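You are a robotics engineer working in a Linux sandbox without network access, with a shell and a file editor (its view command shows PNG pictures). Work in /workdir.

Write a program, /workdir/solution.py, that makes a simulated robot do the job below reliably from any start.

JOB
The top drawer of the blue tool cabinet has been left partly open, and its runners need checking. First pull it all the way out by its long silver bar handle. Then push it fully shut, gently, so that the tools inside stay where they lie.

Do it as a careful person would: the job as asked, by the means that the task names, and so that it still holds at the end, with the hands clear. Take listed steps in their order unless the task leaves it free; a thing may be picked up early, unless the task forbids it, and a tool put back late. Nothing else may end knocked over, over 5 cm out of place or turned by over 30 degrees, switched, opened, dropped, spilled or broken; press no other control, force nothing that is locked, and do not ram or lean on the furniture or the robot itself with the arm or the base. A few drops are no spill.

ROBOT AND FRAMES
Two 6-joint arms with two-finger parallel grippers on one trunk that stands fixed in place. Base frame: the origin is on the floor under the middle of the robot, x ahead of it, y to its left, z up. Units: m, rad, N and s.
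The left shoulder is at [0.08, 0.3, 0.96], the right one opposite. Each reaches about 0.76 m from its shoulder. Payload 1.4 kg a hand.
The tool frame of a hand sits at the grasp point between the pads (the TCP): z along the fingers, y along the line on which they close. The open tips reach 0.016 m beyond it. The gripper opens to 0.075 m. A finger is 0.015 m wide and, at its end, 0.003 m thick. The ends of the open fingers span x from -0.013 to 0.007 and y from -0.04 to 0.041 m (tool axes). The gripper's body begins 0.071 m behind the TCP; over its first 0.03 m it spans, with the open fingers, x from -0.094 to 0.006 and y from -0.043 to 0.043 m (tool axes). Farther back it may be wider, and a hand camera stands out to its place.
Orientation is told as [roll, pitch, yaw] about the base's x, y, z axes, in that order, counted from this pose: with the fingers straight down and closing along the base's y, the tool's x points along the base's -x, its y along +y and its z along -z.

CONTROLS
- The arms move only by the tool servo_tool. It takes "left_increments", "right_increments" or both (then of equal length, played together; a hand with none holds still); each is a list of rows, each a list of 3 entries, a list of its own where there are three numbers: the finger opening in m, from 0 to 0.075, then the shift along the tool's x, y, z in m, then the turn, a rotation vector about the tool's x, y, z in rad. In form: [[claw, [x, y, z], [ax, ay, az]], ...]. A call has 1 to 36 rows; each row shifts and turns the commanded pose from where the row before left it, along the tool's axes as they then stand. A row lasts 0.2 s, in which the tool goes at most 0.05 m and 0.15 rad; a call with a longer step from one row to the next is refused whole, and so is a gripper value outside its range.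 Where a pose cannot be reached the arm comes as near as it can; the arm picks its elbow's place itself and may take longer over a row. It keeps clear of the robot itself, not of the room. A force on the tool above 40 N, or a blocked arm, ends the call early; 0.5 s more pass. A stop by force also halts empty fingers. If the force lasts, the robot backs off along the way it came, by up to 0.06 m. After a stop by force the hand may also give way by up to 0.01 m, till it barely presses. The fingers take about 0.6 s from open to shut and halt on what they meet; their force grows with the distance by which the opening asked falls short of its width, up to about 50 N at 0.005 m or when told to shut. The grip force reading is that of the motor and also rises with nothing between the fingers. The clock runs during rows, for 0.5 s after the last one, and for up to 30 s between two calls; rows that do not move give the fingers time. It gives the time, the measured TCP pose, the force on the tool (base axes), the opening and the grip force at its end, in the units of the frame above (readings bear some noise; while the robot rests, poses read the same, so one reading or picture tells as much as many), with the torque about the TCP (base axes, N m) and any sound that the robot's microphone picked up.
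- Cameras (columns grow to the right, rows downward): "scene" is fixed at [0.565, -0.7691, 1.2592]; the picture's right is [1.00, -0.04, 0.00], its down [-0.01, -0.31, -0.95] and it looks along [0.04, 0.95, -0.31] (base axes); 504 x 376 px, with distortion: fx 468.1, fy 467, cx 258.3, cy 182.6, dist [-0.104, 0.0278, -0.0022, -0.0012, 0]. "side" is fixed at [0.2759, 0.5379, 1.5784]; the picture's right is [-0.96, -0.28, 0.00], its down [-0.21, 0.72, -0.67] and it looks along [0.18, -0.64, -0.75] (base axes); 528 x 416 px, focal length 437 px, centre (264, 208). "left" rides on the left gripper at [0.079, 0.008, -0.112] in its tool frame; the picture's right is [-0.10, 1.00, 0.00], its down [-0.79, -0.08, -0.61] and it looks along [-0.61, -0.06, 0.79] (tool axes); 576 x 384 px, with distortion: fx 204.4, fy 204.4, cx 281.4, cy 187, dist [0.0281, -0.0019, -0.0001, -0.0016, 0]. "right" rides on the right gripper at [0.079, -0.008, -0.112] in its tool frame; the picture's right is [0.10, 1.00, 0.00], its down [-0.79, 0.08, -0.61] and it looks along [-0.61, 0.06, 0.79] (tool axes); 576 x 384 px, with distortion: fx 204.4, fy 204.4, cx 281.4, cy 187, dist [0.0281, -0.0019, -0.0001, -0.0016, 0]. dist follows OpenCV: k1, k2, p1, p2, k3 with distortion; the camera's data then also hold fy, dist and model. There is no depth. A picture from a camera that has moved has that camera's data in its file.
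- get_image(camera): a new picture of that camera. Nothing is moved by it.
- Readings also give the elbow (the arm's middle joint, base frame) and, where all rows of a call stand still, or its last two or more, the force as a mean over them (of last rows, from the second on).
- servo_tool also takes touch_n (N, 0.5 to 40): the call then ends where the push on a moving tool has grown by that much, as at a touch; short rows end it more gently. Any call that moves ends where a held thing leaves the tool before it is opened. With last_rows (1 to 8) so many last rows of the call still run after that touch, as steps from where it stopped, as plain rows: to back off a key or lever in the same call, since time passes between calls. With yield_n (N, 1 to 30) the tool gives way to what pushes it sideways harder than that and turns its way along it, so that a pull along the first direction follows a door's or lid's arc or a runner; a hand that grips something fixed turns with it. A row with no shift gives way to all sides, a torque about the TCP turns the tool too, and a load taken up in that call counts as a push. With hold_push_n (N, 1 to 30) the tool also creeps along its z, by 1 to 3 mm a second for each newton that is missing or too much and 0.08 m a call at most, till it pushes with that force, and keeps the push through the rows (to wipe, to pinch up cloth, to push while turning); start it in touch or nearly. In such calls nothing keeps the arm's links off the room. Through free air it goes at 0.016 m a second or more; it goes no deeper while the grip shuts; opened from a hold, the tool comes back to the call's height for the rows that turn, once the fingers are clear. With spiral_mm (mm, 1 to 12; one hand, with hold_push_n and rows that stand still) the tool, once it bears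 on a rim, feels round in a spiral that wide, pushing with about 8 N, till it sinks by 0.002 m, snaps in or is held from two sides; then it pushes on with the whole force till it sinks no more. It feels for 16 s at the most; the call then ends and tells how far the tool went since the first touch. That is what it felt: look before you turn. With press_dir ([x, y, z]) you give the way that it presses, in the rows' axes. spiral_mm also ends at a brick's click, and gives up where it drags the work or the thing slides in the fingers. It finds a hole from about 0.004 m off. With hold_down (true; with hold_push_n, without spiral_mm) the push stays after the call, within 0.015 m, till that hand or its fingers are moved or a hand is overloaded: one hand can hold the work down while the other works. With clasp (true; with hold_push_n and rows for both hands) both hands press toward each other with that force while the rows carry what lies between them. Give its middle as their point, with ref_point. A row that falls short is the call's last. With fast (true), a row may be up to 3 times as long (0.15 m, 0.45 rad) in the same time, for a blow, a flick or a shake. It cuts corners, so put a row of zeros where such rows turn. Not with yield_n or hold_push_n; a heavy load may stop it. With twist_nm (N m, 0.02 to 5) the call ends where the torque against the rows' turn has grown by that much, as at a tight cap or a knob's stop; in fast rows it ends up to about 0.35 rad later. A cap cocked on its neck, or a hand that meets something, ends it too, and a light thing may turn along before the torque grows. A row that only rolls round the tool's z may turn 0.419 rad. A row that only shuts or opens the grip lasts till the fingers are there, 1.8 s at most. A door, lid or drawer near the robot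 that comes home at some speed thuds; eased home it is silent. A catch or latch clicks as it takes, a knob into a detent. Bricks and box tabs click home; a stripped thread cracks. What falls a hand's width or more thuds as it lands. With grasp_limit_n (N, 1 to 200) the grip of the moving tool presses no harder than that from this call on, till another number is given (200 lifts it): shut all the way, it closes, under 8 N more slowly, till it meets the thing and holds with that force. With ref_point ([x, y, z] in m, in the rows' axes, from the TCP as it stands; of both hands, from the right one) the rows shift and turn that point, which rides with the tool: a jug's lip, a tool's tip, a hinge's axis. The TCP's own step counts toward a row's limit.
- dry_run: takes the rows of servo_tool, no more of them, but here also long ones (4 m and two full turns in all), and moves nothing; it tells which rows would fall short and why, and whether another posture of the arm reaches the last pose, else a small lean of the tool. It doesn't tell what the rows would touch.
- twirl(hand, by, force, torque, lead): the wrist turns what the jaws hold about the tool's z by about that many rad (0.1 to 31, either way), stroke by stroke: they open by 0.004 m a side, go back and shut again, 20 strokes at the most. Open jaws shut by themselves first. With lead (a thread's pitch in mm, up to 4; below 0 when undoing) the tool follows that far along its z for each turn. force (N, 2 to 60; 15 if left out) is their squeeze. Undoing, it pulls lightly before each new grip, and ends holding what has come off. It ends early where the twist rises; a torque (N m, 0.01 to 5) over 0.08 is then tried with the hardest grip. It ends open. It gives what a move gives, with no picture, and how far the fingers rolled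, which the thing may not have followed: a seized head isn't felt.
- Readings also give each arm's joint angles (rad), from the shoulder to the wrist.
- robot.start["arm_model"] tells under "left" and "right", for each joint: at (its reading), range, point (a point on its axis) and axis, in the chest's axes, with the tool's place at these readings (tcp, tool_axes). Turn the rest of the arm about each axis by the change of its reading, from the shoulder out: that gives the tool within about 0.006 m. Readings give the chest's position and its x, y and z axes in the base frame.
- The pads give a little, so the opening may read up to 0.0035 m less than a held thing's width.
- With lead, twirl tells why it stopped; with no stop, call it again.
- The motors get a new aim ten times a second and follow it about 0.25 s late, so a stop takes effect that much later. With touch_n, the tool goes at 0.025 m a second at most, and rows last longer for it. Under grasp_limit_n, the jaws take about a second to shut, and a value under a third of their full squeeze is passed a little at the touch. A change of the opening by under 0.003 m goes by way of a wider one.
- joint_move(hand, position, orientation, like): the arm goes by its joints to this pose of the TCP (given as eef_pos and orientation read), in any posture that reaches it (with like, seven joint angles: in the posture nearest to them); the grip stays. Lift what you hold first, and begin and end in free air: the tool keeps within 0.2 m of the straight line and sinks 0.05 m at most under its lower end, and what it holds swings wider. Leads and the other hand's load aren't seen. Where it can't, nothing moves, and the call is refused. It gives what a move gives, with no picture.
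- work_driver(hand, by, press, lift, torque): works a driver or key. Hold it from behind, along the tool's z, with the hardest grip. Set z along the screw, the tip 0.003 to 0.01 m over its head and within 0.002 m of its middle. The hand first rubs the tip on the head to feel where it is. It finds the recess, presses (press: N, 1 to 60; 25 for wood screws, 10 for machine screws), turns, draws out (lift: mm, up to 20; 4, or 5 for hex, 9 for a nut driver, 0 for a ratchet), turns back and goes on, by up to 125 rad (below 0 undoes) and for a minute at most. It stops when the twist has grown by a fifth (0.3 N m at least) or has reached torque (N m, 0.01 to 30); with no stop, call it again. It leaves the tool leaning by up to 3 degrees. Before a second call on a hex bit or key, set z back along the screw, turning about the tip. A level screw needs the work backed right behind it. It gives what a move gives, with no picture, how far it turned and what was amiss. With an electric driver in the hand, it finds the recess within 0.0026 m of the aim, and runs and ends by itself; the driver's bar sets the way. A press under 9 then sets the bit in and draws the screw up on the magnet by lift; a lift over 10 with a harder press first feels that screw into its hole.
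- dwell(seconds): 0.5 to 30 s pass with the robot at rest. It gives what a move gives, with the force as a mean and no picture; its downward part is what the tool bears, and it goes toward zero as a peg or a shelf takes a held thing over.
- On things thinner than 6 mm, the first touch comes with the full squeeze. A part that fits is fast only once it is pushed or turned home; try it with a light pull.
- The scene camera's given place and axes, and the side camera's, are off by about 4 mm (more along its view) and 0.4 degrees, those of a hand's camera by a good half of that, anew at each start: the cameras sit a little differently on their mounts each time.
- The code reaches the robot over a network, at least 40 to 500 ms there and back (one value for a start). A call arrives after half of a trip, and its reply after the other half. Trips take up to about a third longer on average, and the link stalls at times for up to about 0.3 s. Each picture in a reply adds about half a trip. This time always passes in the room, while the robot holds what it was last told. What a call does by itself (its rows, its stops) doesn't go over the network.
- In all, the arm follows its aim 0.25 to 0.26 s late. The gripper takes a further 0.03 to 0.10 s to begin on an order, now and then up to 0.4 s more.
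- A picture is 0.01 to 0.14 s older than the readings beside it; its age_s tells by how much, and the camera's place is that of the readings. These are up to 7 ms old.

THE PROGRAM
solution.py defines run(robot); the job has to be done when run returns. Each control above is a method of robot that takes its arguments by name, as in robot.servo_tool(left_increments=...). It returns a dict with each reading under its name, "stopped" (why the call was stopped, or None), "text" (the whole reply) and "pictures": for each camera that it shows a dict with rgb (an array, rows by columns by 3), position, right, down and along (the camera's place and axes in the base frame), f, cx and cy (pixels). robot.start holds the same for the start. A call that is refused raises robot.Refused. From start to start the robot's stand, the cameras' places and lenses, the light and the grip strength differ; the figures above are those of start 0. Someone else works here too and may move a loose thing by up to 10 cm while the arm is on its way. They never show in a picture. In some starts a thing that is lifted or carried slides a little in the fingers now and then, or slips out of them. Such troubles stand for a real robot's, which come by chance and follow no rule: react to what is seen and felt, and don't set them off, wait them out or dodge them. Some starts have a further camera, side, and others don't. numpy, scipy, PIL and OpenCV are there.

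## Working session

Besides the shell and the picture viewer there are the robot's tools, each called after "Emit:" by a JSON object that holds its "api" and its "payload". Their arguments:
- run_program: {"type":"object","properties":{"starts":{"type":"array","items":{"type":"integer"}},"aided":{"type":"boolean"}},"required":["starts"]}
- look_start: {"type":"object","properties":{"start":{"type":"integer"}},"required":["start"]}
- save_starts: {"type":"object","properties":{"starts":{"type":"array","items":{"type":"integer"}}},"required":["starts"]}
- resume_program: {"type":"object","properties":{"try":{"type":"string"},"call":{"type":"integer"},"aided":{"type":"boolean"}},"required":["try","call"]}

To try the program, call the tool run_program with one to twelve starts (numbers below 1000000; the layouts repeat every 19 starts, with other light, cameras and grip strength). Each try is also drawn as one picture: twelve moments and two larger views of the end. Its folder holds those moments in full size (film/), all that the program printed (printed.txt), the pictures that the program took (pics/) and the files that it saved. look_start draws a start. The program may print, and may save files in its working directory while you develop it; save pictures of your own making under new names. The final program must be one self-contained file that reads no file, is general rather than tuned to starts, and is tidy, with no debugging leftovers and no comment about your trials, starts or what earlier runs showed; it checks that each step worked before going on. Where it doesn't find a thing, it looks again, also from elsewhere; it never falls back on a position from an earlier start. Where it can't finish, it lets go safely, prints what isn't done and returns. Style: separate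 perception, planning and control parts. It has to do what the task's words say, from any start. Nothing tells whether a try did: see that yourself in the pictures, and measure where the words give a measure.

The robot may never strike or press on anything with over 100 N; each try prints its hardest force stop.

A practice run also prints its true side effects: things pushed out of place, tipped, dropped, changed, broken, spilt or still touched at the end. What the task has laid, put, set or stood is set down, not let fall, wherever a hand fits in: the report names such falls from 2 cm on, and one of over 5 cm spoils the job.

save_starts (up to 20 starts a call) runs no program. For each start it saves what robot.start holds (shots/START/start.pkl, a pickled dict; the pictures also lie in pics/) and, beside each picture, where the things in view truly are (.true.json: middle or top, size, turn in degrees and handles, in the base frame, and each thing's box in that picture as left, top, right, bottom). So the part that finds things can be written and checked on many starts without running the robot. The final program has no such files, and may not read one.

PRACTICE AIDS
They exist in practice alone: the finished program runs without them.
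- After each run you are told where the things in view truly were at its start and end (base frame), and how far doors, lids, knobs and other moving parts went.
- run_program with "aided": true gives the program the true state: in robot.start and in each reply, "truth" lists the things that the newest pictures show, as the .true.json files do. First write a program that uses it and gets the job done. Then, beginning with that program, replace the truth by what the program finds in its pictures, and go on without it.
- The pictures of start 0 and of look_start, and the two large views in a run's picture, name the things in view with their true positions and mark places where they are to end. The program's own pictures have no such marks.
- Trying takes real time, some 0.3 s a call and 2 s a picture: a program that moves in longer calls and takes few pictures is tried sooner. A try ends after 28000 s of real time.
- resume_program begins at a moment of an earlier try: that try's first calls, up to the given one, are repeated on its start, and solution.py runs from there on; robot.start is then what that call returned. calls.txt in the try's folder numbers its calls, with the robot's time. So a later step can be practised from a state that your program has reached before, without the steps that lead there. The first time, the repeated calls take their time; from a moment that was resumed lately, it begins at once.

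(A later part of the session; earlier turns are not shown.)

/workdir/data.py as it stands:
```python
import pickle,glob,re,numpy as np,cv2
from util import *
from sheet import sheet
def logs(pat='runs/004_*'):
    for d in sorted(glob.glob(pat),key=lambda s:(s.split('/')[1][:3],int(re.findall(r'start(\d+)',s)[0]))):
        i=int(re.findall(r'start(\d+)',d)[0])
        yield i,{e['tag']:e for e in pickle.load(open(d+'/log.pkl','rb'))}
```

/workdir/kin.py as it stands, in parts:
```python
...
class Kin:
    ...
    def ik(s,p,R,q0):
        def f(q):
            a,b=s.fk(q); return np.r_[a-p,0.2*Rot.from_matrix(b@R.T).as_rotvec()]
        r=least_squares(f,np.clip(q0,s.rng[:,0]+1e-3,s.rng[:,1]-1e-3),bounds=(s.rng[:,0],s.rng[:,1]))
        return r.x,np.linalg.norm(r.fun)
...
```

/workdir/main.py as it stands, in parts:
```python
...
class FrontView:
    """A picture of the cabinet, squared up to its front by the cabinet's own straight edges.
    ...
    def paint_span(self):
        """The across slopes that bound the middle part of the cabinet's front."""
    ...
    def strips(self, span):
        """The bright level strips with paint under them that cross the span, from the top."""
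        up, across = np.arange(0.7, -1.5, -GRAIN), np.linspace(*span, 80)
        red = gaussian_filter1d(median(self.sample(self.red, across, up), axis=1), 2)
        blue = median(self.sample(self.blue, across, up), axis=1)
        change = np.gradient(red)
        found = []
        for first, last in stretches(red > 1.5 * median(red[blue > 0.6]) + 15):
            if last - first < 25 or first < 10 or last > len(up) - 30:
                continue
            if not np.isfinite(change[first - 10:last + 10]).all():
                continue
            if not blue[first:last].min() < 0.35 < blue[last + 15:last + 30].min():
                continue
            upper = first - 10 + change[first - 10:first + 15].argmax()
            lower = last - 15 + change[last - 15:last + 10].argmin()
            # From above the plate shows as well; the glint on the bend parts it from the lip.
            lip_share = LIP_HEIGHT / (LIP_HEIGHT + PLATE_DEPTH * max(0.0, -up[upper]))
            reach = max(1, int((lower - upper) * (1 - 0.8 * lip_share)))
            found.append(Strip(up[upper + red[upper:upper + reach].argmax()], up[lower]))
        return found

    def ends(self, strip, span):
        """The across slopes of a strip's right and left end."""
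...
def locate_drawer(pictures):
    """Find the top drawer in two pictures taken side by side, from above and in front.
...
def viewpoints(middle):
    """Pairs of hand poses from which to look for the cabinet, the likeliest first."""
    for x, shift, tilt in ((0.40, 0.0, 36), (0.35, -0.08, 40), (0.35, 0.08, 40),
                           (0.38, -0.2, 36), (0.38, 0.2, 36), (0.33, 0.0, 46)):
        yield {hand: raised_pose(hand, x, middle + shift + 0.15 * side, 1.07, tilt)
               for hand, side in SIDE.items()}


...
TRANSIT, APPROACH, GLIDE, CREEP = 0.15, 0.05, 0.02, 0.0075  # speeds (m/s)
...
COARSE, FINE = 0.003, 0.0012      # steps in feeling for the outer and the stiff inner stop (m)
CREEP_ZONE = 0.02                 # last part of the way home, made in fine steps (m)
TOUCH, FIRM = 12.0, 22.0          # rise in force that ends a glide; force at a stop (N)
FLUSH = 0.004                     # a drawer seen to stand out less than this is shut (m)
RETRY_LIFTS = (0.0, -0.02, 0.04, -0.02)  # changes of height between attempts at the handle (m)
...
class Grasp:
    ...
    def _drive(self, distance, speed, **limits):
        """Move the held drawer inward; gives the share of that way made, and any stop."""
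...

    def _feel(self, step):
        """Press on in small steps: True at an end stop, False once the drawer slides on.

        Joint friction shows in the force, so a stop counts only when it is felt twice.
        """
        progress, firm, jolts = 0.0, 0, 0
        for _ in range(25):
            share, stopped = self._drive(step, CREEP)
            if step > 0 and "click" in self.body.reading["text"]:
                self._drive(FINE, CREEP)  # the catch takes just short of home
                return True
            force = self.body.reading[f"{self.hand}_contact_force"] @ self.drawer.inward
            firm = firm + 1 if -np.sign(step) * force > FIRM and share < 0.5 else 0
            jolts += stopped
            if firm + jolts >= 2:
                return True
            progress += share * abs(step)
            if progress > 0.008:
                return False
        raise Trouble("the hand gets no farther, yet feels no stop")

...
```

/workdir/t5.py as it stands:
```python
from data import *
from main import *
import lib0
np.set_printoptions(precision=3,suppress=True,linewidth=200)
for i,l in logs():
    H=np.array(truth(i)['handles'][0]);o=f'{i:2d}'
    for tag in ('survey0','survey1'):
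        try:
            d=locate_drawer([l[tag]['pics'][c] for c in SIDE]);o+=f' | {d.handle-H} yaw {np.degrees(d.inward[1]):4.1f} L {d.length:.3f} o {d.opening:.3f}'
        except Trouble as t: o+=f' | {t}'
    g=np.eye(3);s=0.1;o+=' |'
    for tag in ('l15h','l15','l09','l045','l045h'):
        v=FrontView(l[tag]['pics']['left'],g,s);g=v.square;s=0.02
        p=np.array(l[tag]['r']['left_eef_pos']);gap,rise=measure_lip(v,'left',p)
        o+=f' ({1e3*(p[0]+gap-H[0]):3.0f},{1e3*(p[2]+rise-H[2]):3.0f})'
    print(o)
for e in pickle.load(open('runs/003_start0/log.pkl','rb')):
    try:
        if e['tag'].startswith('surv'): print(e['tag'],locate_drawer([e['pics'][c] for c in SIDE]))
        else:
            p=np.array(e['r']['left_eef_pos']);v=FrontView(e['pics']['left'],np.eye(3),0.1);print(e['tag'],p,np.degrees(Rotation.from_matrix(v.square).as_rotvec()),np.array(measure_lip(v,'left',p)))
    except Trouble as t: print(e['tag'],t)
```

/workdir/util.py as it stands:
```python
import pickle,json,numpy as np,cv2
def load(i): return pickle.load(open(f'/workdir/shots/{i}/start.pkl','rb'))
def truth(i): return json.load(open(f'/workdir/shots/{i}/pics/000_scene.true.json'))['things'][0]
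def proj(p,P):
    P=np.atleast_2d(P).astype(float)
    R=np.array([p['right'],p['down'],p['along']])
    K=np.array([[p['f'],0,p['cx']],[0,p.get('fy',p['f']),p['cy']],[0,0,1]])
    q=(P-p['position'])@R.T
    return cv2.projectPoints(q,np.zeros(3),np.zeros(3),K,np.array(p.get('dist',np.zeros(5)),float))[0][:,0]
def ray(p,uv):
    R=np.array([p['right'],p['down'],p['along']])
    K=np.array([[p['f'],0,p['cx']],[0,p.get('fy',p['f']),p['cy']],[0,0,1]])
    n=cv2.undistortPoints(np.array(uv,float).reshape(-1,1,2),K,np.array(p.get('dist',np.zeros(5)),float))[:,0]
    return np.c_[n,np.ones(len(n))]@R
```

View /workdir/pics/s.png

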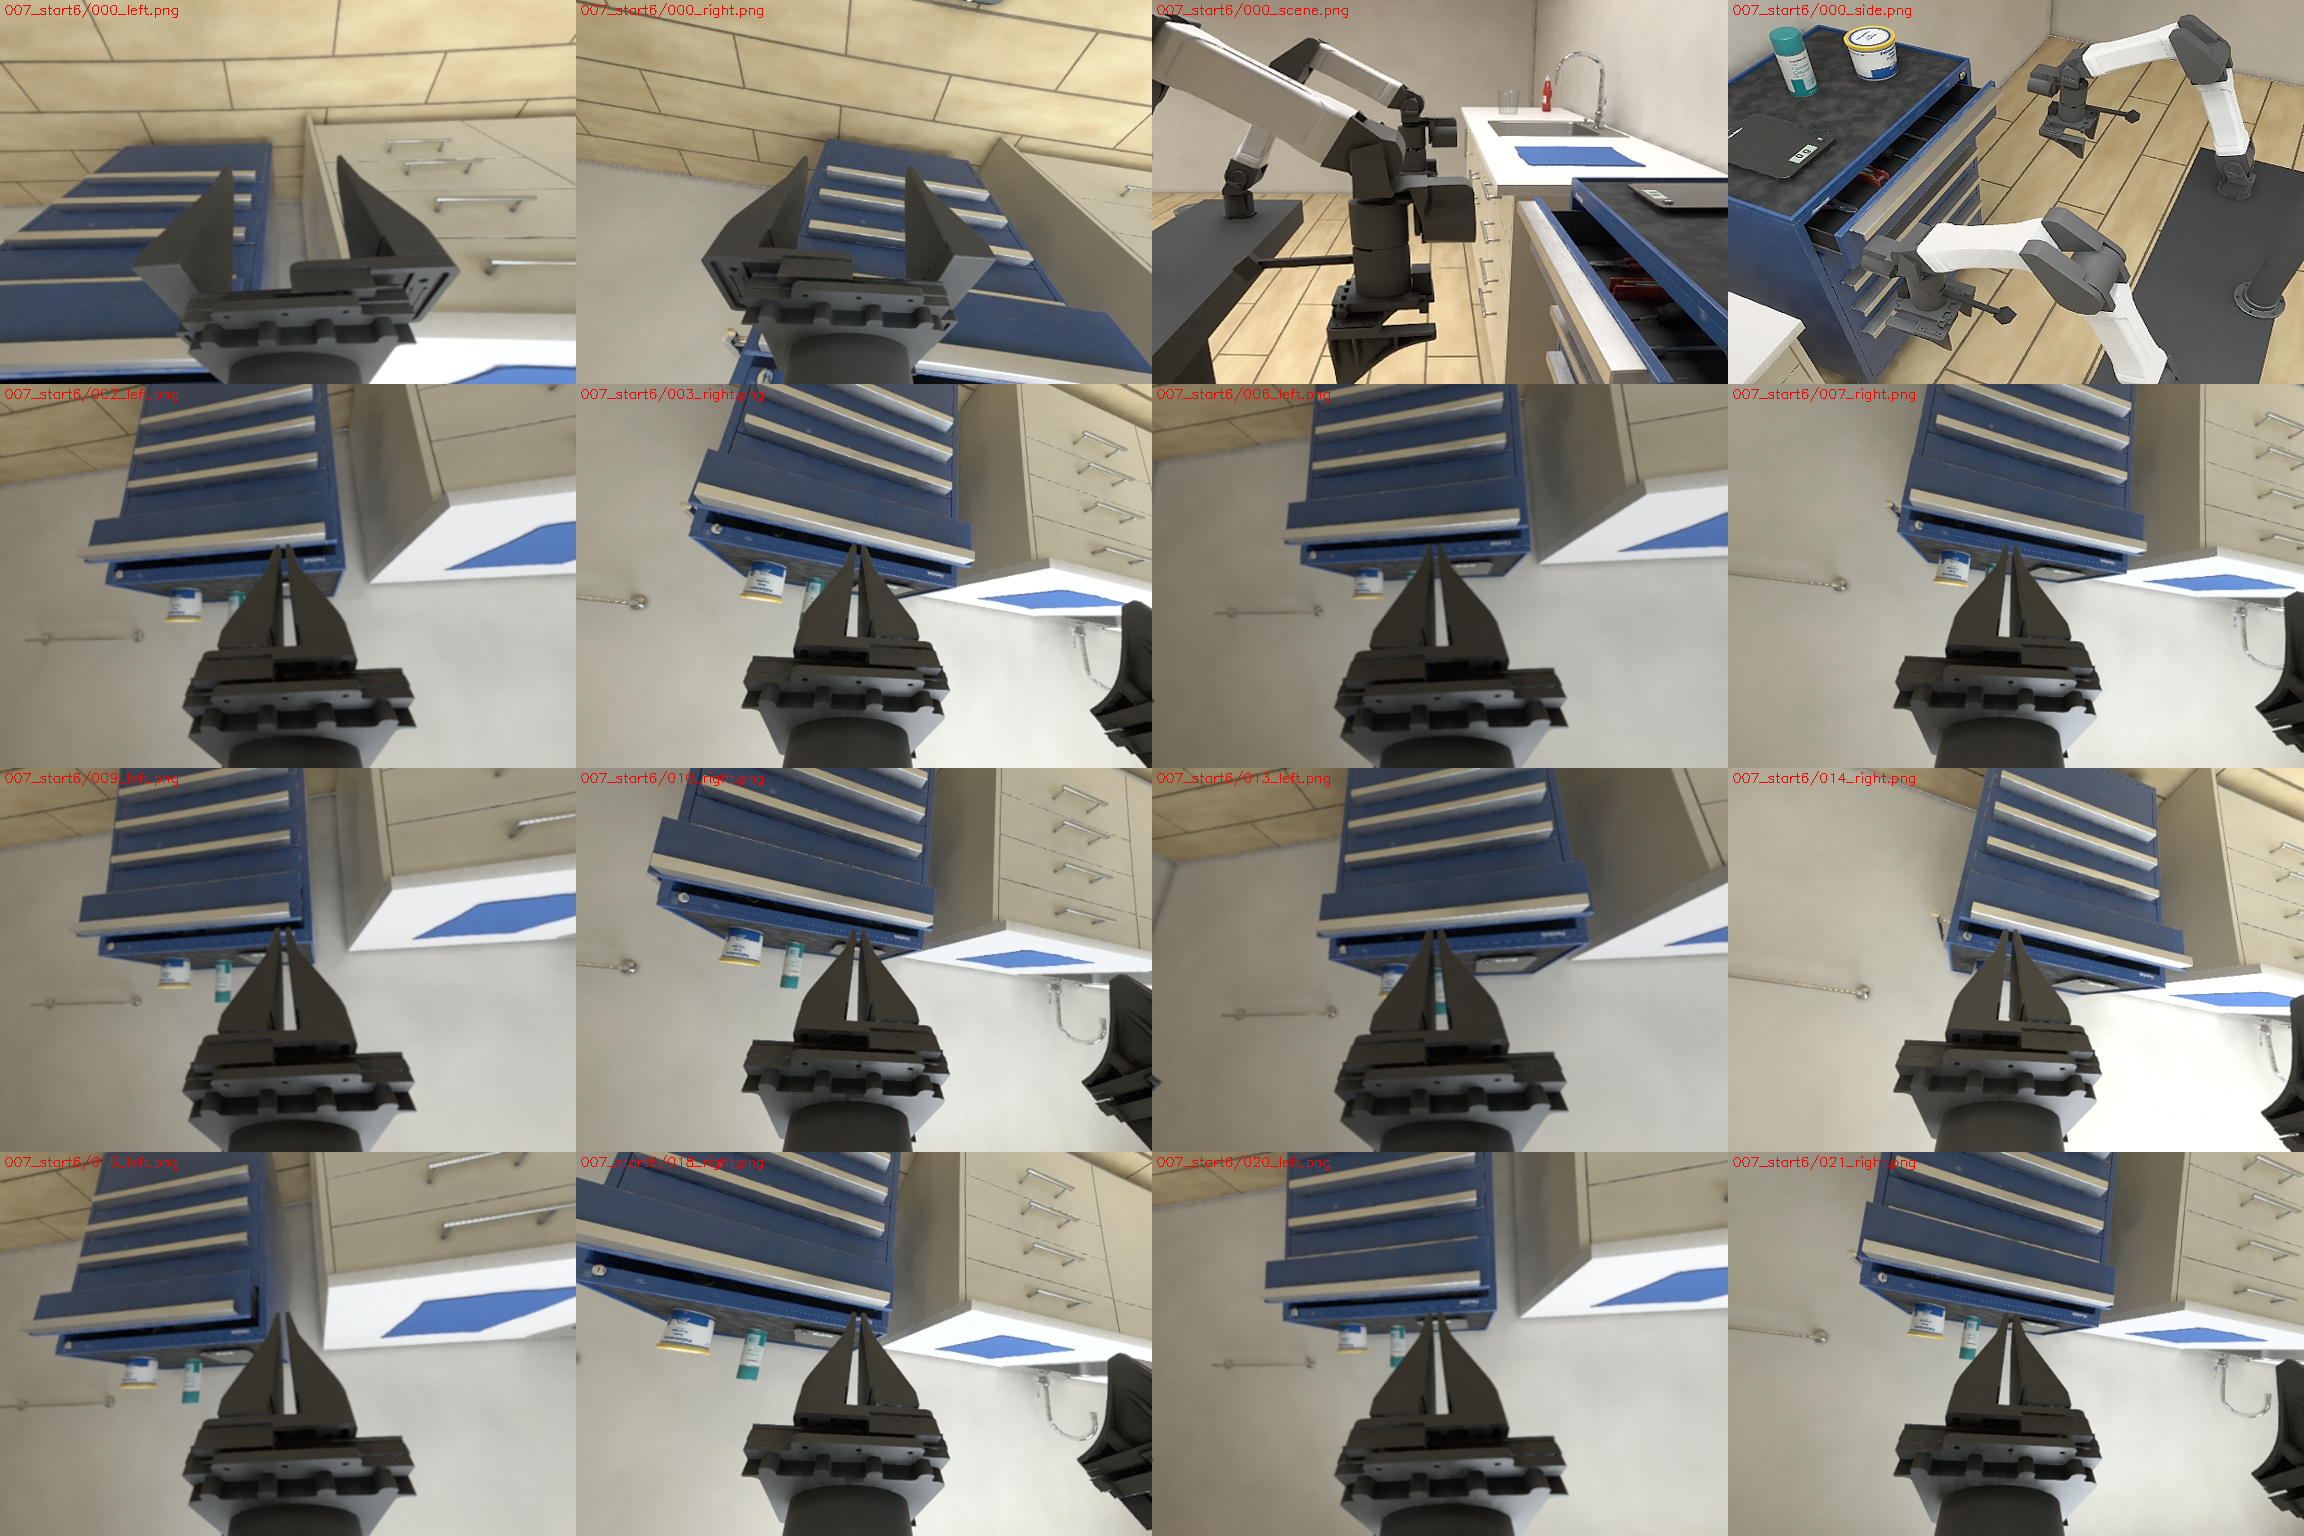

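```bash
cd /workdir && cat runs/007_start6/pics/009_left.json | head -c 900; echo; cat > pic.py <<'E'
import json,glob,cv2,numpy as np
def loadpic(f):
    d=json.load(open(f[:-4]+'.json'));d['rgb']=cv2.imread(f)[...,::-1].copy();return d
def pairs(run):
    fs=sorted(glob.glob(run+'/pics/*.png'));fs=[f for f in fs if not f.split('/')[-1].startswith('000')]
    return [(a,b) for a,b in zip(fs,fs[1:]) if a.endswith('left.png') and b.endswith('right.png')]
E
cat > t6.py <<'E'
from pic import *
from main import *
import sys
np.set_printoptions(precision=3,suppress=True,linewidth=200)
for run in sys.argv[1:]:
  for a,b in pairs(run):
    try: print(a,locate_drawer([loadpic(a),loadpic(b)]))
    except Trouble as t:
        print(a,t)
        for f in (a,b):
            v=FrontView(loadpic(f),np.eye(3),0.1);sp=v.paint_span();o=''
            for s in v.strips(sp):
                try: e=v.ends(s,sp);e=f'{e} {np.ptp(e):.3f}'
                except Trouble as t: e=str(t)[:20]
                o+=f' | {s.top:.3f} {s.bottom:.3f} {e}'
            print('     ',np.degrees(Rotation.from_matrix(v.square).as_rotvec()).round(1),sp,o)
E
python3 t6.py runs/007_start6 runs/007_start4 runs/007_start17 | cut -c1-260
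```

```text
{"position": [0.2212, 0.2567, 1.1047], "right": [0.2376, 0.9687, 0.0707], "down": [0.188, -0.1173, 0.9752], "along": [0.953, -0.2184, -0.21], "f": 204.4, "cx": 281.4, "cy": 187.0, "fy": 204.4, "dist": [0.0281, -0.0019, -0.0001, -0.0016, 0], "model": "radial", "age_s": 0.022}
runs/007_start6/pics/002_left.png Drawer(handle=array([ 0.677, -0.092,  0.899]), inward=array([1.   , 0.018, 0.   ]), length=np.float64(0.6041859924427805), opening=np.float64(0.06838842285247508))
runs/007_start6/pics/006_left.png Drawer(handle=array([ 0.675, -0.088,  0.905]), inward=array([1.  , 0.01, 0.  ]), length=np.float64(0.6023190360974393), opening=np.float64(0.07240227221717471))
runs/007_start6/pics/009_left.png a handle runs out of the picture
      [-2.8 -0.9  3.8] [-1.132 -0.136]  | -0.420 -0.475 [-1.425 -0.127] 1.298 | -0.874 -0.904 [-1.26  -0.107] 1.153 | -1.135 -1.157 [-1.259 -0.105] 1.154 | -1.384 -1.410 a handle runs out of
      [-2.2 -3.9  0.4] [-0.481  0.501]  | -0.404 -0.457 [-0.659  0.675] 1.334 | -0.853 -0.876 a handle runs out of | -1.075 -1.122 a handle runs out of
runs/007_start6/pics/013_left.png Drawer(handle=array([ 0.674, -0.084,  0.903]), inward=array([1.  , 0.01, 0.  ]), length=np.float64(0.6015884721694602), opening=np.float64(0.06962322870037954))
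runs/007_start6/pics/016_left.png a handle runs out of the picture
      [-2.6 -0.7  3.8] [-1.455 -0.357]  | -0.472 -0.530 [-1.834 -0.454] 1.380 | -0.951 -0.981 [-1.599 -0.382] 1.217 | -1.224 -1.251 [-1.594 -0.382] 1.212
      [-1.9 -3.9  0.9] [-0.758  0.286]  | -0.479 -0.537 a handle runs out of | -0.940 -0.974 a handle runs out of | -1.189 -1.239 a handle runs out of
runs/007_start6/pics/020_left.png a handle runs out of the picture
      [-3.4 -1.   3.4] [-0.957 -0.007]  | -0.364 -0.415 [-1.206  0.039] 1.245 | -0.811 -0.830 [-1.067  0.033] 1.100 | -1.048 -1.068 a handle runs out of
      [-2.4 -3.6  0.1] [-0.338  0.61 ]  | -0.361 -0.412 [-0.47   0.799] 1.269 | -0.783 -0.822 a handle runs out of | -1.013 -1.057 a handle runs out of
runs/007_start4/pics/002_left.png Drawer(handle=array([ 0.705, -0.054,  0.913]), inward=array([ 1.   , -0.017,  0.   ]), length=np.float64(0.5783251324706711), opening=np.float64(0.06910947480970131))
runs/007_start4/pics/005_left.png Drawer(handle=array([ 0.713, -0.056,  0.909]), inward=array([ 1.   , -0.018,  0.   ]), length=np.float64(0.5888573628516727), opening=np.float64(0.07244357755376132))
runs/007_start4/pics/009_left.png the two cameras disagree about the top drawer
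      [-3.1 -0.2  0.9] [-0.962 -0.054]  | -0.378 -0.427 [-1.198 -0.027] 1.171 | -0.801 -0.819 [-1.061 -0.023] 1.038 | -1.027 -1.045 [-1.063 -0.021] 1.042 | -1.253 -1.272 a handle runs out of
      [-0.2 -0.2  2.6] [-0.357  0.561]  | -0.044 -0.130 [-0.361  1.261] 1.622 | -0.367 -0.416 [-0.489  0.728] 1.217 | -0.792 -0.811 [-0.418  0.626] 1.044 | -0.996 -1.039 [-0.418  0.627] 1.045 | -1.222 -1.267 a handle runs out of
runs/007_start4/pics/012_left.png the two cameras disagree about the top drawer
      [-2.4  1.1  1.6] [-0.528  0.428]  | -0.407 -0.460 [-0.709  0.576] 1.285 | -0.846 -0.867 [-0.606  0.492] 1.098 | -1.063 -1.106 [-0.605  0.492] 1.097 | -1.298 -1.344 a handle runs out of
      [-0.1 -1.6  2.3] [0.114 1.086]  | -0.167 -0.185 [0.517 1.786] 1.269 | -0.414 -0.467 [0.094 1.359] 1.265 | -0.849 -0.881 [0.081 1.195] 1.114 | -1.081 -1.124 [0.081 1.197] 1.116 | -1.321 -1.369 [0.084 1.197] 1.113
runs/007_start4/pics/016_left.png Drawer(handle=array([ 0.703, -0.048,  0.912]), inward=array([ 1.  , -0.01,  0.  ]), length=np.float64(0.5728163764452175), opening=np.float64(0.06392321291650102))
runs/007_start4/pics/140_left.png Drawer(handle=array([ 0.769, -0.054,  0.916]), inward=array([ 1.   , -0.012,  0.   ]), length=np.float64(0.582738495773763), opening=np.float64(0.01086621865912654))
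runs/007_start4/pics/170_left.png Drawer(handle=array([ 0.782, -0.053,  0.916]), inward=array([ 1.   , -0.014,  0.   ]), length=np.float64(0.5846494536361172), opening=np.float64(0.00022161728788409324))
runs/007_start17/pics/002_left.png Drawer(handle=array([ 0.671, -0.041,  0.903]), inward=array([1.   , 0.029, 0.   ]), length=np.float64(0.59910344337008), opening=np.float64(0.06866228213169773))
runs/007_start17/pics/005_left.png Drawer(handle=array([ 0.665, -0.037,  0.906]), inward=array([1.   , 0.027, 0.   ]), length=np.float64(0.5955699614933112), opening=np.float64(0.07077273140546987))
runs/007_start17/pics/009_left.png Drawer(handle=array([ 0.678, -0.04 ,  0.902]), inward=array([0.999, 0.039, 0.   ]), length=np.float64(0.6033726697516187), opening=np.float64(0.07071167533769414))
runs/007_start17/pics/127_left.png Drawer(handle=array([ 0.725, -0.036,  0.91 ]), inward=array([0.999, 0.034, 0.   ]), length=np.float64(0.595671858302119), opening=np.float64(0.012941799518947111))
runs/007_start17/pics/161_left.png Drawer(handle=array([ 0.738, -0.037,  0.91 ]), inward=array([1.  , 0.03, 0.  ]), length=np.float64(0.5979915277485691), opening=np.float64(-0.00017597178047962407))
```

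```bash
cd /workdir && cat > k3.py <<'E'
from kin import *
st=load(0);K=Kin(st['arm_model']['right'])
R0=np.diag([-1.,1,-1]);rng=np.random.default_rng(0)
cam=np.array([0.079,-0.008,-0.112]);A=np.array([[0.10,1,0],[-0.79,0.08,-0.61],[-0.61,0.06,0.79]])
errs=Rot.from_rotvec(rng.normal(size=(300,3))*np.radians(2.6)).as_matrix()
for x in (0.40,0.36,0.32):
  for z in (1.07,1.04):
    for tilt in (27,30,33,36):
      o=f'x{x} z{z} t{tilt}'
      for toe in (10,3):
        R=Rot.from_euler('xyz',[0,-tilt,toe],degrees=True).as_matrix()@R0
        m=9
        for y in (-0.05,-0.15,-0.27):
            q,e=K.ik(np.array([x,y,z]),R,np.array([0.2,0.2,1.6,1.,1.5,0.]))
            m=min(m,np.minimum(q-K.rng[:,0],K.rng[:,1]-q).min() if e<1e-3 else -e)
        worst=[]
        for cy in (-0.1,0,0.1):
            P=np.array([[0.726,cy+s*0.3,0.912-0.252-0.03] for s in (-1,1)])
            c=np.array([x,-0.15,z])+R@cam
            v=np.einsum('ij,njk,pk->npi',A@R.T,errs.transpose(0,2,1),P-c)
            worst.append(np.percentile((187+204.4*v[...,1]/v[...,2]).min(1),2))
        o+=f' | toe{toe} reach {m:5.2f} px {np.round(worst)}'
      print(o)
E
python3 k3.py
```

```text
x0.4 z1.07 t27 | toe10 reach  0.19 px [48. 60. 70.] | toe3 reach  0.14 px [63. 70. 77.]
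x0.4 z1.07 t30 | toe10 reach  0.28 px [35. 47. 58.] | toe3 reach  0.23 px [51. 58. 65.]
x0.4 z1.07 t33 | toe10 reach  0.37 px [21. 34. 46.] | toe3 reach  0.31 px [38. 46. 53.]
x0.4 z1.07 t36 | toe10 reach  0.45 px [ 6. 20. 32.] | toe3 reach  0.39 px [24. 32. 40.]
x0.4 z1.04 t27 | toe10 reach  0.34 px [56. 68. 78.] | toe3 reach  0.30 px [71. 78. 84.]
x0.4 z1.04 t30 | toe10 reach  0.42 px [44. 56. 67.] | toe3 reach  0.38 px [59. 67. 73.]
x0.4 z1.04 t33 | toe10 reach  0.50 px [31. 44. 55.] | toe3 reach  0.45 px [47. 55. 62.]
x0.4 z1.04 t36 | toe10 reach  0.58 px [16. 31. 42.] | toe3 reach  0.52 px [33. 42. 50.]
x0.36 z1.07 t27 | toe10 reach  0.23 px [62. 72. 81.] | toe3 reach  0.18 px [75. 82. 88.]
x0.36 z1.07 t30 | toe10 reach  0.30 px [50. 61. 70.] | toe3 reach  0.25 px [64. 71. 77.]
x0.36 z1.07 t33 | toe10 reach  0.38 px [37. 48. 58.] | toe3 reach  0.32 px [51. 59. 65.]
x0.36 z1.07 t36 | toe10 reach  0.45 px [23. 35. 46.] | toe3 reach  0.39 px [38. 46. 53.]
x0.36 z1.04 t27 | toe10 reach  0.37 px [70. 80. 89.] | toe3 reach  0.32 px [83. 90. 95.]
x0.36 z1.04 t30 | toe10 reach  0.44 px [58. 69. 78.] | toe3 reach  0.39 px [72. 79. 85.]
x0.36 z1.04 t33 | toe10 reach  0.51 px [46. 57. 67.] | toe3 reach  0.45 px [60. 68. 74.]
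x0.36 z1.04 t36 | toe10 reach  0.58 px [32. 45. 55.] | toe3 reach  0.51 px [47. 55. 62.]
x0.32 z1.07 t27 | toe10 reach  0.24 px [74. 83. 92.] | toe3 reach  0.19 px [86. 93. 98.]
x0.32 z1.07 t30 | toe10 reach  0.30 px [62. 72. 81.] | toe3 reach  0.25 px [75. 82. 87.]
x0.32 z1.07 t33 | toe10 reach  0.36 px [50. 60. 69.] | toe3 reach  0.30 px [64. 70. 76.]
x0.32 z1.07 t36 | toe10 reach  0.42 px [36. 48. 57.] | toe3 reach  0.36 px [51. 58. 64.]
x0.32 z1.04 t27 | toe10 reach  0.37 px [81. 91. 99.] | toe3 reach  0.32 px [ 94. 100. 105.]
x0.32 z1.04 t30 | toe10 reach  0.43 px [70. 80. 89.] | toe3 reach  0.38 px [83. 89. 95.]
x0.32 z1.04 t33 | toe10 reach  0.49 px [58. 69. 78.] | toe3 reach  0.43 px [72. 78. 84.]
x0.32 z1.04 t36 | toe10 reach  0.55 px [46. 57. 66.] | toe3 reach  0.48 px [60. 67. 73.]
```

```bash
cd /workdir && python3 - <<'E'
s=open('main.py').read()
def rep(a,b):
    global s
    assert s.count(a)==1,a
    s=s.replace(a,b)
rep('''            if last - first < 25 or first < 10 or last > len(up) - 30:
                continue
            if not np.isfinite(change[first - 10:last + 10]).all():
                continue
            if not blue[first:last].min() < 0.35 < blue[last + 15:last + 30].min():
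                continue
''','''            front = 30 if found else 100  # a whole drawer front shows under the top handle
            if last - first < 25 or first < 10 or last + front > len(up):
                continue
            if not np.isfinite(change[first - 10:last + 10]).all():
                continue
            if not blue[first:last].min() < 0.35 < blue[last + 15:last + front].min():
                continue
''')
rep('''((0.40, 0.0, 36), (0.35, -0.08, 40), (0.35, 0.08, 40),
                           (0.38, -0.2, 36), (0.38, 0.2, 36), (0.33, 0.0, 46))''',
'''((0.37, 0.0, 35), (0.35, -0.08, 33), (0.35, 0.08, 33), (0.32, 0.0, 30),
                           (0.35, -0.2, 33), (0.35, 0.2, 33), (0.40, 0.0, 37))''')
rep('''                self._drive(FINE, CREEP)  # the catch takes just short of home
                return True
            force = self.body.reading[f"{self.hand}_contact_force"] @ self.drawer.inward
            firm = firm + 1 if -np.sign(step) * force > FIRM and share < 0.5 else 0
''','''                self._seat()
                return True
            firm = firm + 1 if self._resistance(step) > FIRM and share < 0.5 else 0
''')
rep('''    def _feel(self, step):''','''    def _resistance(self, step):
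        force = self.body.reading[f"{self.hand}_contact_force"]
        return -np.sign(step) * np.dot(force, self.drawer.inward)

    def _seat(self):
        """The catch clicks just short of home: make the rest of the way, lightly."""
        for _ in range(3):
            _, stopped = self._drive(FINE, CREEP)
            if stopped or self._resistance(FINE) > SEATED:
                return

    def _feel(self, step):''')
rep('''TOUCH, FIRM = 12.0, 22.0          # rise in force that ends a glide; force at a stop (N)
''','''TOUCH = 12.0                      # rise in force that ends a glide (N)
FIRM, SEATED = 22.0, 14.0         # force that shows a stop, before and after the click (N)
''')
open('main.py','w').write(s)
E
python3 t6.py runs/007_start4 | cut -c1-200; python3 t5.py | cut -c1-170; cat main.py devwrap.py > solution.py
```

```text
runs/007_start4/pics/002_left.png Drawer(handle=array([ 0.705, -0.054,  0.913]), inward=array([ 1.   , -0.017,  0.   ]), length=np.float64(0.5783251324706711), opening=np.float64(0.06910947480970131))
runs/007_start4/pics/005_left.png Drawer(handle=array([ 0.713, -0.056,  0.909]), inward=array([ 1.   , -0.018,  0.   ]), length=np.float64(0.5888573628516727), opening=np.float64(0.07244357755376132))
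runs/007_start4/pics/009_left.png the two cameras disagree about the top drawer
      [-3.1 -0.2  0.9] [-0.962 -0.054]  | -0.378 -0.427 [-1.198 -0.027] 1.171 | -0.801 -0.819 [-1.061 -0.023] 1.038 | -1.027 -1.045 [-1.063 -0.021] 1.042 | -1.253 -1.272 a handle runs out of
      [-0.2 -0.2  2.6] [-0.357  0.561]  | -0.044 -0.130 [-0.361  1.261] 1.622 | -0.367 -0.416 [-0.489  0.728] 1.217 | -0.792 -0.811 [-0.418  0.626] 1.044 | -0.996 -1.039 [-0.418  0.627] 1.045 | -1.222
runs/007_start4/pics/012_left.png the two cameras disagree about the top drawer
      [-2.4  1.1  1.6] [-0.528  0.428]  | -0.407 -0.460 [-0.709  0.576] 1.285 | -0.846 -0.867 [-0.606  0.492] 1.098 | -1.063 -1.106 [-0.605  0.492] 1.097 | -1.298 -1.344 a handle runs out of
      [-0.1 -1.6  2.3] [0.114 1.086]  | -0.167 -0.185 [0.517 1.786] 1.269 | -0.414 -0.467 [0.094 1.359] 1.265 | -0.849 -0.881 [0.081 1.195] 1.114 | -1.081 -1.124 [0.081 1.197] 1.116 | -1.321 -1.369 [0
runs/007_start4/pics/016_left.png Drawer(handle=array([ 0.703, -0.048,  0.912]), inward=array([ 1.  , -0.01,  0.  ]), length=np.float64(0.5728163764452175), opening=np.float64(0.06392321291650102))
runs/007_start4/pics/140_left.png Drawer(handle=array([ 0.769, -0.054,  0.916]), inward=array([ 1.   , -0.012,  0.   ]), length=np.float64(0.582738495773763), opening=np.float64(0.01086621865912654))
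runs/007_start4/pics/170_left.png Drawer(handle=array([ 0.782, -0.053,  0.916]), inward=array([ 1.   , -0.014,  0.   ]), length=np.float64(0.5846494536361172), opening=np.float64(0.0002216172878840932
 1 | [ 0.011 -0.005 -0.   ] yaw -1.8 L 0.583 o 0.068 | [ 0.015 -0.006 -0.002] yaw -1.8 L 0.586 o 0.069 | (  2, -4) (  3, -4) (  6, -5) (  8, -4) (  4, -3)
 3 | [-0.005 -0.     0.006] yaw -1.7 L 0.564 o 0.065 | [ 0.007 -0.002  0.001] yaw -0.8 L 0.578 o 0.067 | ( -9, 17) ( -7, 16) ( -7, 16) ( -7, 17) ( -6, 18)
 4 | [ 0.01  -0.004 -0.   ] yaw -0.9 L 0.580 o 0.069 | [ 0.011 -0.006 -0.001] yaw -1.0 L 0.581 o 0.069 | ( -3,  2) (  5,  0) (  8,  0) (  6,  1) (  5,  2)
 5 | [ 0.012  0.007 -0.003] yaw  0.5 L 0.574 o 0.063 | [ 0.021  0.003 -0.006] yaw  0.0 L 0.585 o 0.067 | ( 10, -7) ( 17, -7) ( 15, -8) ( 16, -8) ( 15, -7)
 6 | [ 0.03   0.008 -0.012] yaw  1.0 L 0.602 o 0.068 | [ 0.034  0.007 -0.014] yaw  0.1 L 0.610 o 0.070 | ( -5, -5) (  3, -7) (  4, -6) (  2, -6) (  2, -5)
 7 | [0.006 0.004 0.004] yaw -0.0 L 0.575 o 0.069 | [0.009 0.004 0.002] yaw  0.5 L 0.579 o 0.069 | (-13, 17) (-10, 17) ( -9, 17) ( -9, 17) ( -9, 19)
 8 | [ 0.018 -0.001 -0.006] yaw  0.1 L 0.586 o 0.066 | [ 0.023 -0.004 -0.01 ] yaw -0.3 L 0.593 o 0.066 | (  2,  2) (  4,  2) (  5,  2) (  4,  2) (  4,  3)
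12 | [ 0.015  0.004 -0.006] yaw  0.4 L 0.585 o 0.066 | [ 0.017  0.008 -0.009] yaw  0.9 L 0.591 o 0.067 | ( -7, 12) ( -6, 12) ( -6, 12) ( -4, 13) ( -5, 14)
13 | [ 0.006  0.004 -0.001] yaw  0.8 L 0.577 o 0.067 | [ 0.007  0.001 -0.002] yaw  0.6 L 0.579 o 0.067 | ( -6, 23) ( -1, 23) ( -7, 24) ( -7, 24) ( -6, 26)
15 | [ 0.027  0.001 -0.01 ] yaw -0.7 L 0.602 o 0.070 | [ 0.034  0.004 -0.014] yaw -0.6 L 0.611 o 0.072 | ( 12,-23) ( 12,-25) ( 19,-25) ( 19,-25) ( 18,-24)
17 | [ 0.026  0.01  -0.01 ] yaw  1.9 L 0.601 o 0.068 | [ 0.026  0.011 -0.011] yaw  1.6 L 0.603 o 0.069 | ( -9,  4) ( -6,  3) ( -2,  4) ( -3,  5) ( -4,  6)
18 | [ 0.031  0.001 -0.011] yaw  1.4 L 0.601 o 0.069 | [ 0.027  0.002 -0.012] yaw  1.2 L 0.598 o 0.069 | ( -5, 11) (  0, 10) ( -0, 11) ( -2, 11) ( -2, 12)
survey25 Drawer(handle=array([ 0.655, -0.09 ,  0.91 ]), inward=array([1.   , 0.027, 0.   ]), length=np.float64(0.5751099923725408), opening=np.float64(0.06310001571431662
survey33 Drawer(handle=array([ 0.657, -0.092,  0.909]), inward=array([1.   , 0.025, 0.   ]), length=np.float64(0.5767037210650122), opening=np.float64(0.06371447350174754
survey42 a handle runs out of the picture
pre [0.606 0.018 0.932] [4.26  2.689 0.342] [ 0.033 -0.   ]
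in [0.65  0.019 0.932] [4.158 2.55  0.269] [-0.011  0.001]
shut [0.651 0.019 0.935] [3.891 2.653 0.228] [-0.013 -0.002]
out [0.443 0.015 0.934] [4.966 1.88  0.492] [-0.013 -0.002]
home [0.73  0.019 0.937] [3.769 3.15  0.53 ] [-0.013 -0.002]
back [0.583 0.019 0.928] [4.415 2.568 0.459] [0.138 0.006]
survey33 Drawer(handle=array([ 0.717, -0.088,  0.916]), inward=array([0.999, 0.032, 0.   ]), length=np.float64(0.5726513705524034), opening=np.float64(-0.0003311608967678
```

Emit:
{"api": "run_program", "payload": {"starts": [20,21,22,23,24,25,26,27,28,29,30,31], "aided": true}}

```text
start 20: the program ran to its end; ended at 139 s after 77 calls; force stops 0; side effects: none; picture: runs/008_start20/film.png
truly, at the start (base frame, m): top tool cabinet drawer middle [0.852, -0.05, 0.852], slid to 0.08 (shut 0.0, open 0.375)
truly, at the end (base frame, m): top tool cabinet drawer middle [0.932, -0.05, 0.852], slid to 0.0001 (shut 0.0, open 0.375)
truly, parts that move: top tool cabinet drawer slides from 0 (shut) to 375 (open) mm: 80 at the start, -0 to 375 on the way, 0.1 at the end; kitchen scale tare button slides from 0 (shut) to 2 (open) mm: -0 at the start, -0 to -0 on the way, -0 at the end; second tool cabinet drawer slides from 0 (shut) to 375 (open) mm: 0 at the start, 0 to 0 on the way, 0 at the end; third tool cabinet drawer slides from 0 (shut) to 375 (open) mm: 0 at the start, 0 to 0 on the way, 0 at the end
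The drawer is out at its stop, about 0.37 m.
The drawer is shut, flush with the others, and the hands are clear.

start 21: the program ran to its end; ended at 112 s after 76 calls; force stops 0; side effects: none; picture: runs/008_start21/film.png
truly, at the start (base frame, m): top tool cabinet drawer middle [0.802, -0.05, 0.852], slid to 0.08 (shut 0.0, open 0.375)
truly, at the end (base frame, m): top tool cabinet drawer middle [0.881, -0.05, 0.852], slid to 0.0005 (shut 0.0, open 0.375)
truly, parts that move: top tool cabinet drawer slides from 0 (shut) to 375 (open) mm: 80 at the start, 0.5 to 375 on the way, 0.5 at the end; kitchen scale tare button slides from 0 (shut) to 2 (open) mm: -0 at the start, -0 to -0 on the way, -0 at the end; second tool cabinet drawer slides from 0 (shut) to 375 (open) mm: 0 at the start, 0 to 0 on the way, 0 at the end; third tool cabinet drawer slides from 0 (shut) to 375 (open) mm: 0 at the start, 0 to 0 on the way, 0 at the end
The drawer is out at its stop, about 0.37 m.
The drawer is shut, flush with the others, and the hands are clear.

start 22: the program ran to its end; ended at 128 s after 78 calls; force stops 0; side effects: none; picture: runs/008_start22/film.png
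truly, at the start (base frame, m): top tool cabinet drawer middle [0.802, -0.1, 0.852], slid to 0.08 (shut 0.0, open 0.375)
truly, at the end (base frame, m): top tool cabinet drawer middle [0.882, -0.1, 0.852], slid to 0.0 (shut 0.0, open 0.375)
truly, parts that move: top tool cabinet drawer slides from 0 (shut) to 375 (open) mm: 80 at the start, -0 to 375 on the way, 0 at the end; kitchen scale tare button slides from 0 (shut) to 2 (open) mm: -0 at the start, -0 to -0 on the way, -0 at the end; second tool cabinet drawer slides from 0 (shut) to 375 (open) mm: 0 at the start, 0 to 0 on the way, 0 at the end; third tool cabinet drawer slides from 0 (shut) to 375 (open) mm: 0 at the start, 0 to 0 on the way, 0 at the end
The drawer is out at its stop, about 0.37 m.
The drawer is shut, flush with the others, and the hands are clear.

start 23: the program ran to its end; ended at 112 s after 76 calls; force stops 0; side effects: none; picture: runs/008_start23/film.png
truly, at the start (base frame, m): top tool cabinet drawer middle [0.852, -0.05, 0.852], slid to 0.08 (shut 0.0, open 0.375)
truly, at the end (base frame, m): top tool cabinet drawer middle [0.932, -0.05, 0.852], slid to 0.0001 (shut 0.0, open 0.375)
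truly, parts that move: top tool cabinet drawer slides from 0 (shut) to 375 (open) mm: 80 at the start, -0 to 375 on the way, 0.1 at the end; kitchen scale tare button slides from 0 (shut) to 2 (open) mm: -0 at the start, -0 to -0 on the way, -0 at the end; second tool cabinet drawer slides from 0 (shut) to 375 (open) mm: 0 at the start, 0 to 0 on the way, 0 at the end; third tool cabinet drawer slides from 0 (shut) to 375 (open) mm: 0 at the start, 0 to 0 on the way, 0 at the end
The drawer is out at its stop, about 0.37 m.
The drawer is shut, flush with the others, and the hands are clear.

start 24: the program ran to its end; ended at 131 s after 77 calls; force stops 0; side effects: none; picture: runs/008_start24/film.png
truly, at the start (base frame, m): top tool cabinet drawer middle [0.802, -0.05, 0.852], slid to 0.08 (shut 0.0, open 0.375)
truly, at the end (base frame, m): top tool cabinet drawer middle [0.882, -0.05, 0.852], slid to 0.0001 (shut 0.0, open 0.375)
truly, parts that move: top tool cabinet drawer slides from 0 (shut) to 375 (open) mm: 80 at the start, -0 to 375 on the way, 0.1 at the end; kitchen scale tare button slides from 0 (shut) to 2 (open) mm: -0 at the start, -0 to -0 on the way, -0 at the end; second tool cabinet drawer slides from 0 (shut) to 375 (open) mm: 0 at the start, 0 to 0 on the way, 0 at the end; third tool cabinet drawer slides from 0 (shut) to 375 (open) mm: 0 at the start, 0 to 0 on the way, 0 at the end
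The drawer is out at its stop, about 0.37 m.
The drawer is shut, flush with the others, and the hands are clear.

start 25: the program ran to its end; ended at 115 s after 77 calls; force stops 0; side effects: none; picture: runs/008_start25/film.png
truly, at the start (base frame, m): top tool cabinet drawer middle [0.802, -0.1, 0.852], slid to 0.08 (shut 0.0, open 0.375)
truly, at the end (base frame, m): top tool cabinet drawer middle [0.882, -0.1, 0.852], slid to -0.0 (shut 0.0, open 0.375)
truly, parts that move: top tool cabinet drawer slides from 0 (shut) to 375 (open) mm: 80 at the start, -0 to 375 on the way, -0 at the end; kitchen scale tare button slides from 0 (shut) to 2 (open) mm: -0 at the start, -0 to -0 on the way, -0 at the end; second tool cabinet drawer slides from 0 (shut) to 375 (open) mm: 0 at the start, 0 to 0 on the way, 0 at the end; third tool cabinet drawer slides from 0 (shut) to 375 (open) mm: 0 at the start, 0 to 0 on the way, 0 at the end
The drawer is out at its stop, about 0.37 m.
The drawer is shut, flush with the others, and the hands are clear.

start 26: the program ran to its end; ended at 104 s after 73 calls; force stops 0; side effects: none; picture: runs/008_start26/film.png
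truly, at the start (base frame, m): top tool cabinet drawer middle [0.852, -0.05, 0.852], slid to 0.08 (shut 0.0, open 0.375)
truly, at the end (base frame, m): top tool cabinet drawer middle [0.932, -0.05, 0.852], slid to 0.0001 (shut 0.0, open 0.375)
truly, parts that move: top tool cabinet drawer slides from 0 (shut) to 375 (open) mm: 80 at the start, -0 to 375 on the way, 0.1 at the end; kitchen scale tare button slides from 0 (shut) to 2 (open) mm: -0 at the start, -0 to -0 on the way, -0 at the end; second tool cabinet drawer slides from 0 (shut) to 375 (open) mm: 0 at the start, 0 to 0 on the way, 0 at the end; third tool cabinet drawer slides from 0 (shut) to 375 (open) mm: 0 at the start, 0 to 0 on the way, 0 at the end
The drawer is out at its stop, about 0.38 m.
The drawer is shut, flush with the others, and the hands are clear.

start 27: the program ran to its end; ended at 116 s after 77 calls; force stops 0; side effects: none; picture: runs/008_start27/film.png
truly, at the start (base frame, m): top tool cabinet drawer middle [0.802, -0.05, 0.852], slid to 0.08 (shut 0.0, open 0.375)
truly, at the end (base frame, m): top tool cabinet drawer middle [0.882, -0.05, 0.852], slid to -0.0 (shut 0.0, open 0.375)
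truly, parts that move: top tool cabinet drawer slides from 0 (shut) to 375 (open) mm: 80 at the start, -0 to 375 on the way, -0 at the end; kitchen scale tare button slides from 0 (shut) to 2 (open) mm: -0 at the start, -0 to -0 on the way, -0 at the end; second tool cabinet drawer slides from 0 (shut) to 375 (open) mm: 0 at the start, 0 to 0 on the way, 0 at the end; third tool cabinet drawer slides from 0 (shut) to 375 (open) mm: 0 at the start, 0 to 0 on the way, 0 at the end
The drawer is out at its stop, about 0.37 m.
The drawer is shut, flush with the others, and the hands are clear.

start 28: the program ran to its end; ended at 103 s after 73 calls; force stops 0; side effects: none; picture: runs/008_start28/film.png
truly, at the start (base frame, m): top tool cabinet drawer middle [0.802, -0.1, 0.852], slid to 0.08 (shut 0.0, open 0.375)
truly, at the end (base frame, m): top tool cabinet drawer middle [0.882, -0.1, 0.852], slid to -0.0 (shut 0.0, open 0.375)
truly, parts that move: top tool cabinet drawer slides from 0 (shut) to 375 (open) mm: 80 at the start, -0 to 375 on the way, -0 at the end; kitchen scale tare button slides from 0 (shut) to 2 (open) mm: -0 at the start, -0 to -0 on the way, -0 at the end; second tool cabinet drawer slides from 0 (shut) to 375 (open) mm: 0 at the start, 0 to 0 on the way, 0 at the end; third tool cabinet drawer slides from 0 (shut) to 375 (open) mm: 0 at the start, 0 to 0 on the way, 0 at the end
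The drawer is out at its stop, about 0.37 m.
The drawer is shut, flush with the others, and the hands are clear.

start 29: the program ran to its end; ended at 131 s after 94 calls; force stops 0; side effects: none; picture: runs/008_start29/film.png
truly, at the start (base frame, m): top tool cabinet drawer middle [0.852, -0.05, 0.852], slid to 0.08 (shut 0.0, open 0.375)
truly, at the end (base frame, m): top tool cabinet drawer middle [0.932, -0.05, 0.852], slid to -0.0 (shut 0.0, open 0.375)
truly, parts that move: top tool cabinet drawer slides from 0 (shut) to 375 (open) mm: 80 at the start, -0 to 375 on the way, -0 at the end; kitchen scale tare button slides from 0 (shut) to 2 (open) mm: -0 at the start, -0 to -0 on the way, -0 at the end; second tool cabinet drawer slides from 0 (shut) to 375 (open) mm: 0 at the start, 0 to 0 on the way, 0 at the end; third tool cabinet drawer slides from 0 (shut) to 375 (open) mm: 0 at the start, 0 to 0 on the way, 0 at the end
The drawer is out at its stop, about 0.36 m.
The drawer is shut, flush with the others, and the hands are clear.

start 30: the program ran to its end; ended at 133 s after 89 calls; force stops 0; side effects: none; picture: runs/008_start30/film.png
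truly, at the start (base frame, m): top tool cabinet drawer middle [0.802, -0.05, 0.852], slid to 0.08 (shut 0.0, open 0.375)
truly, at the end (base frame, m): top tool cabinet drawer middle [0.882, -0.05, 0.852], slid to -0.0 (shut 0.0, open 0.375)
truly, parts that move: top tool cabinet drawer slides from 0 (shut) to 375 (open) mm: 80 at the start, -0 to 375 on the way, -0 at the end; kitchen scale tare button slides from 0 (shut) to 2 (open) mm: -0 at the start, -0 to -0 on the way, -0 at the end; second tool cabinet drawer slides from 0 (shut) to 375 (open) mm: 0 at the start, 0 to 0 on the way, 0 at the end; third tool cabinet drawer slides from 0 (shut) to 375 (open) mm: 0 at the start, 0 to 0 on the way, 0 at the end
The drawer is out at its stop, about 0.37 m.
The drawer is shut, flush with the others, and the hands are clear.

start 31: the program ran to its end; ended at 120 s after 81 calls; force stops 0; side effects: none; picture: runs/008_start31/film.png
truly, at the start (base frame, m): top tool cabinet drawer middle [0.802, -0.1, 0.852], slid to 0.08 (shut 0.0, open 0.375)
truly, at the end (base frame, m): top tool cabinet drawer middle [0.882, -0.1, 0.852], slid to -0.0 (shut 0.0, open 0.375)
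truly, parts that move: top tool cabinet drawer slides from 0 (shut) to 375 (open) mm: 80 at the start, -0 to 375 on the way, -0 at the end; kitchen scale tare button slides from 0 (shut) to 2 (open) mm: -0 at the start, -0 to -0 on the way, -0 at the end; second tool cabinet drawer slides from 0 (shut) to 375 (open) mm: 0 at the start, 0 to 0 on the way, 0 at the end; third tool cabinet drawer slides from 0 (shut) to 375 (open) mm: 0 at the start, 0 to 0 on the way, 0 at the end
The drawer is out at its stop, about 0.36 m.
The drawer is shut, flush with the others, and the hands are clear.
```

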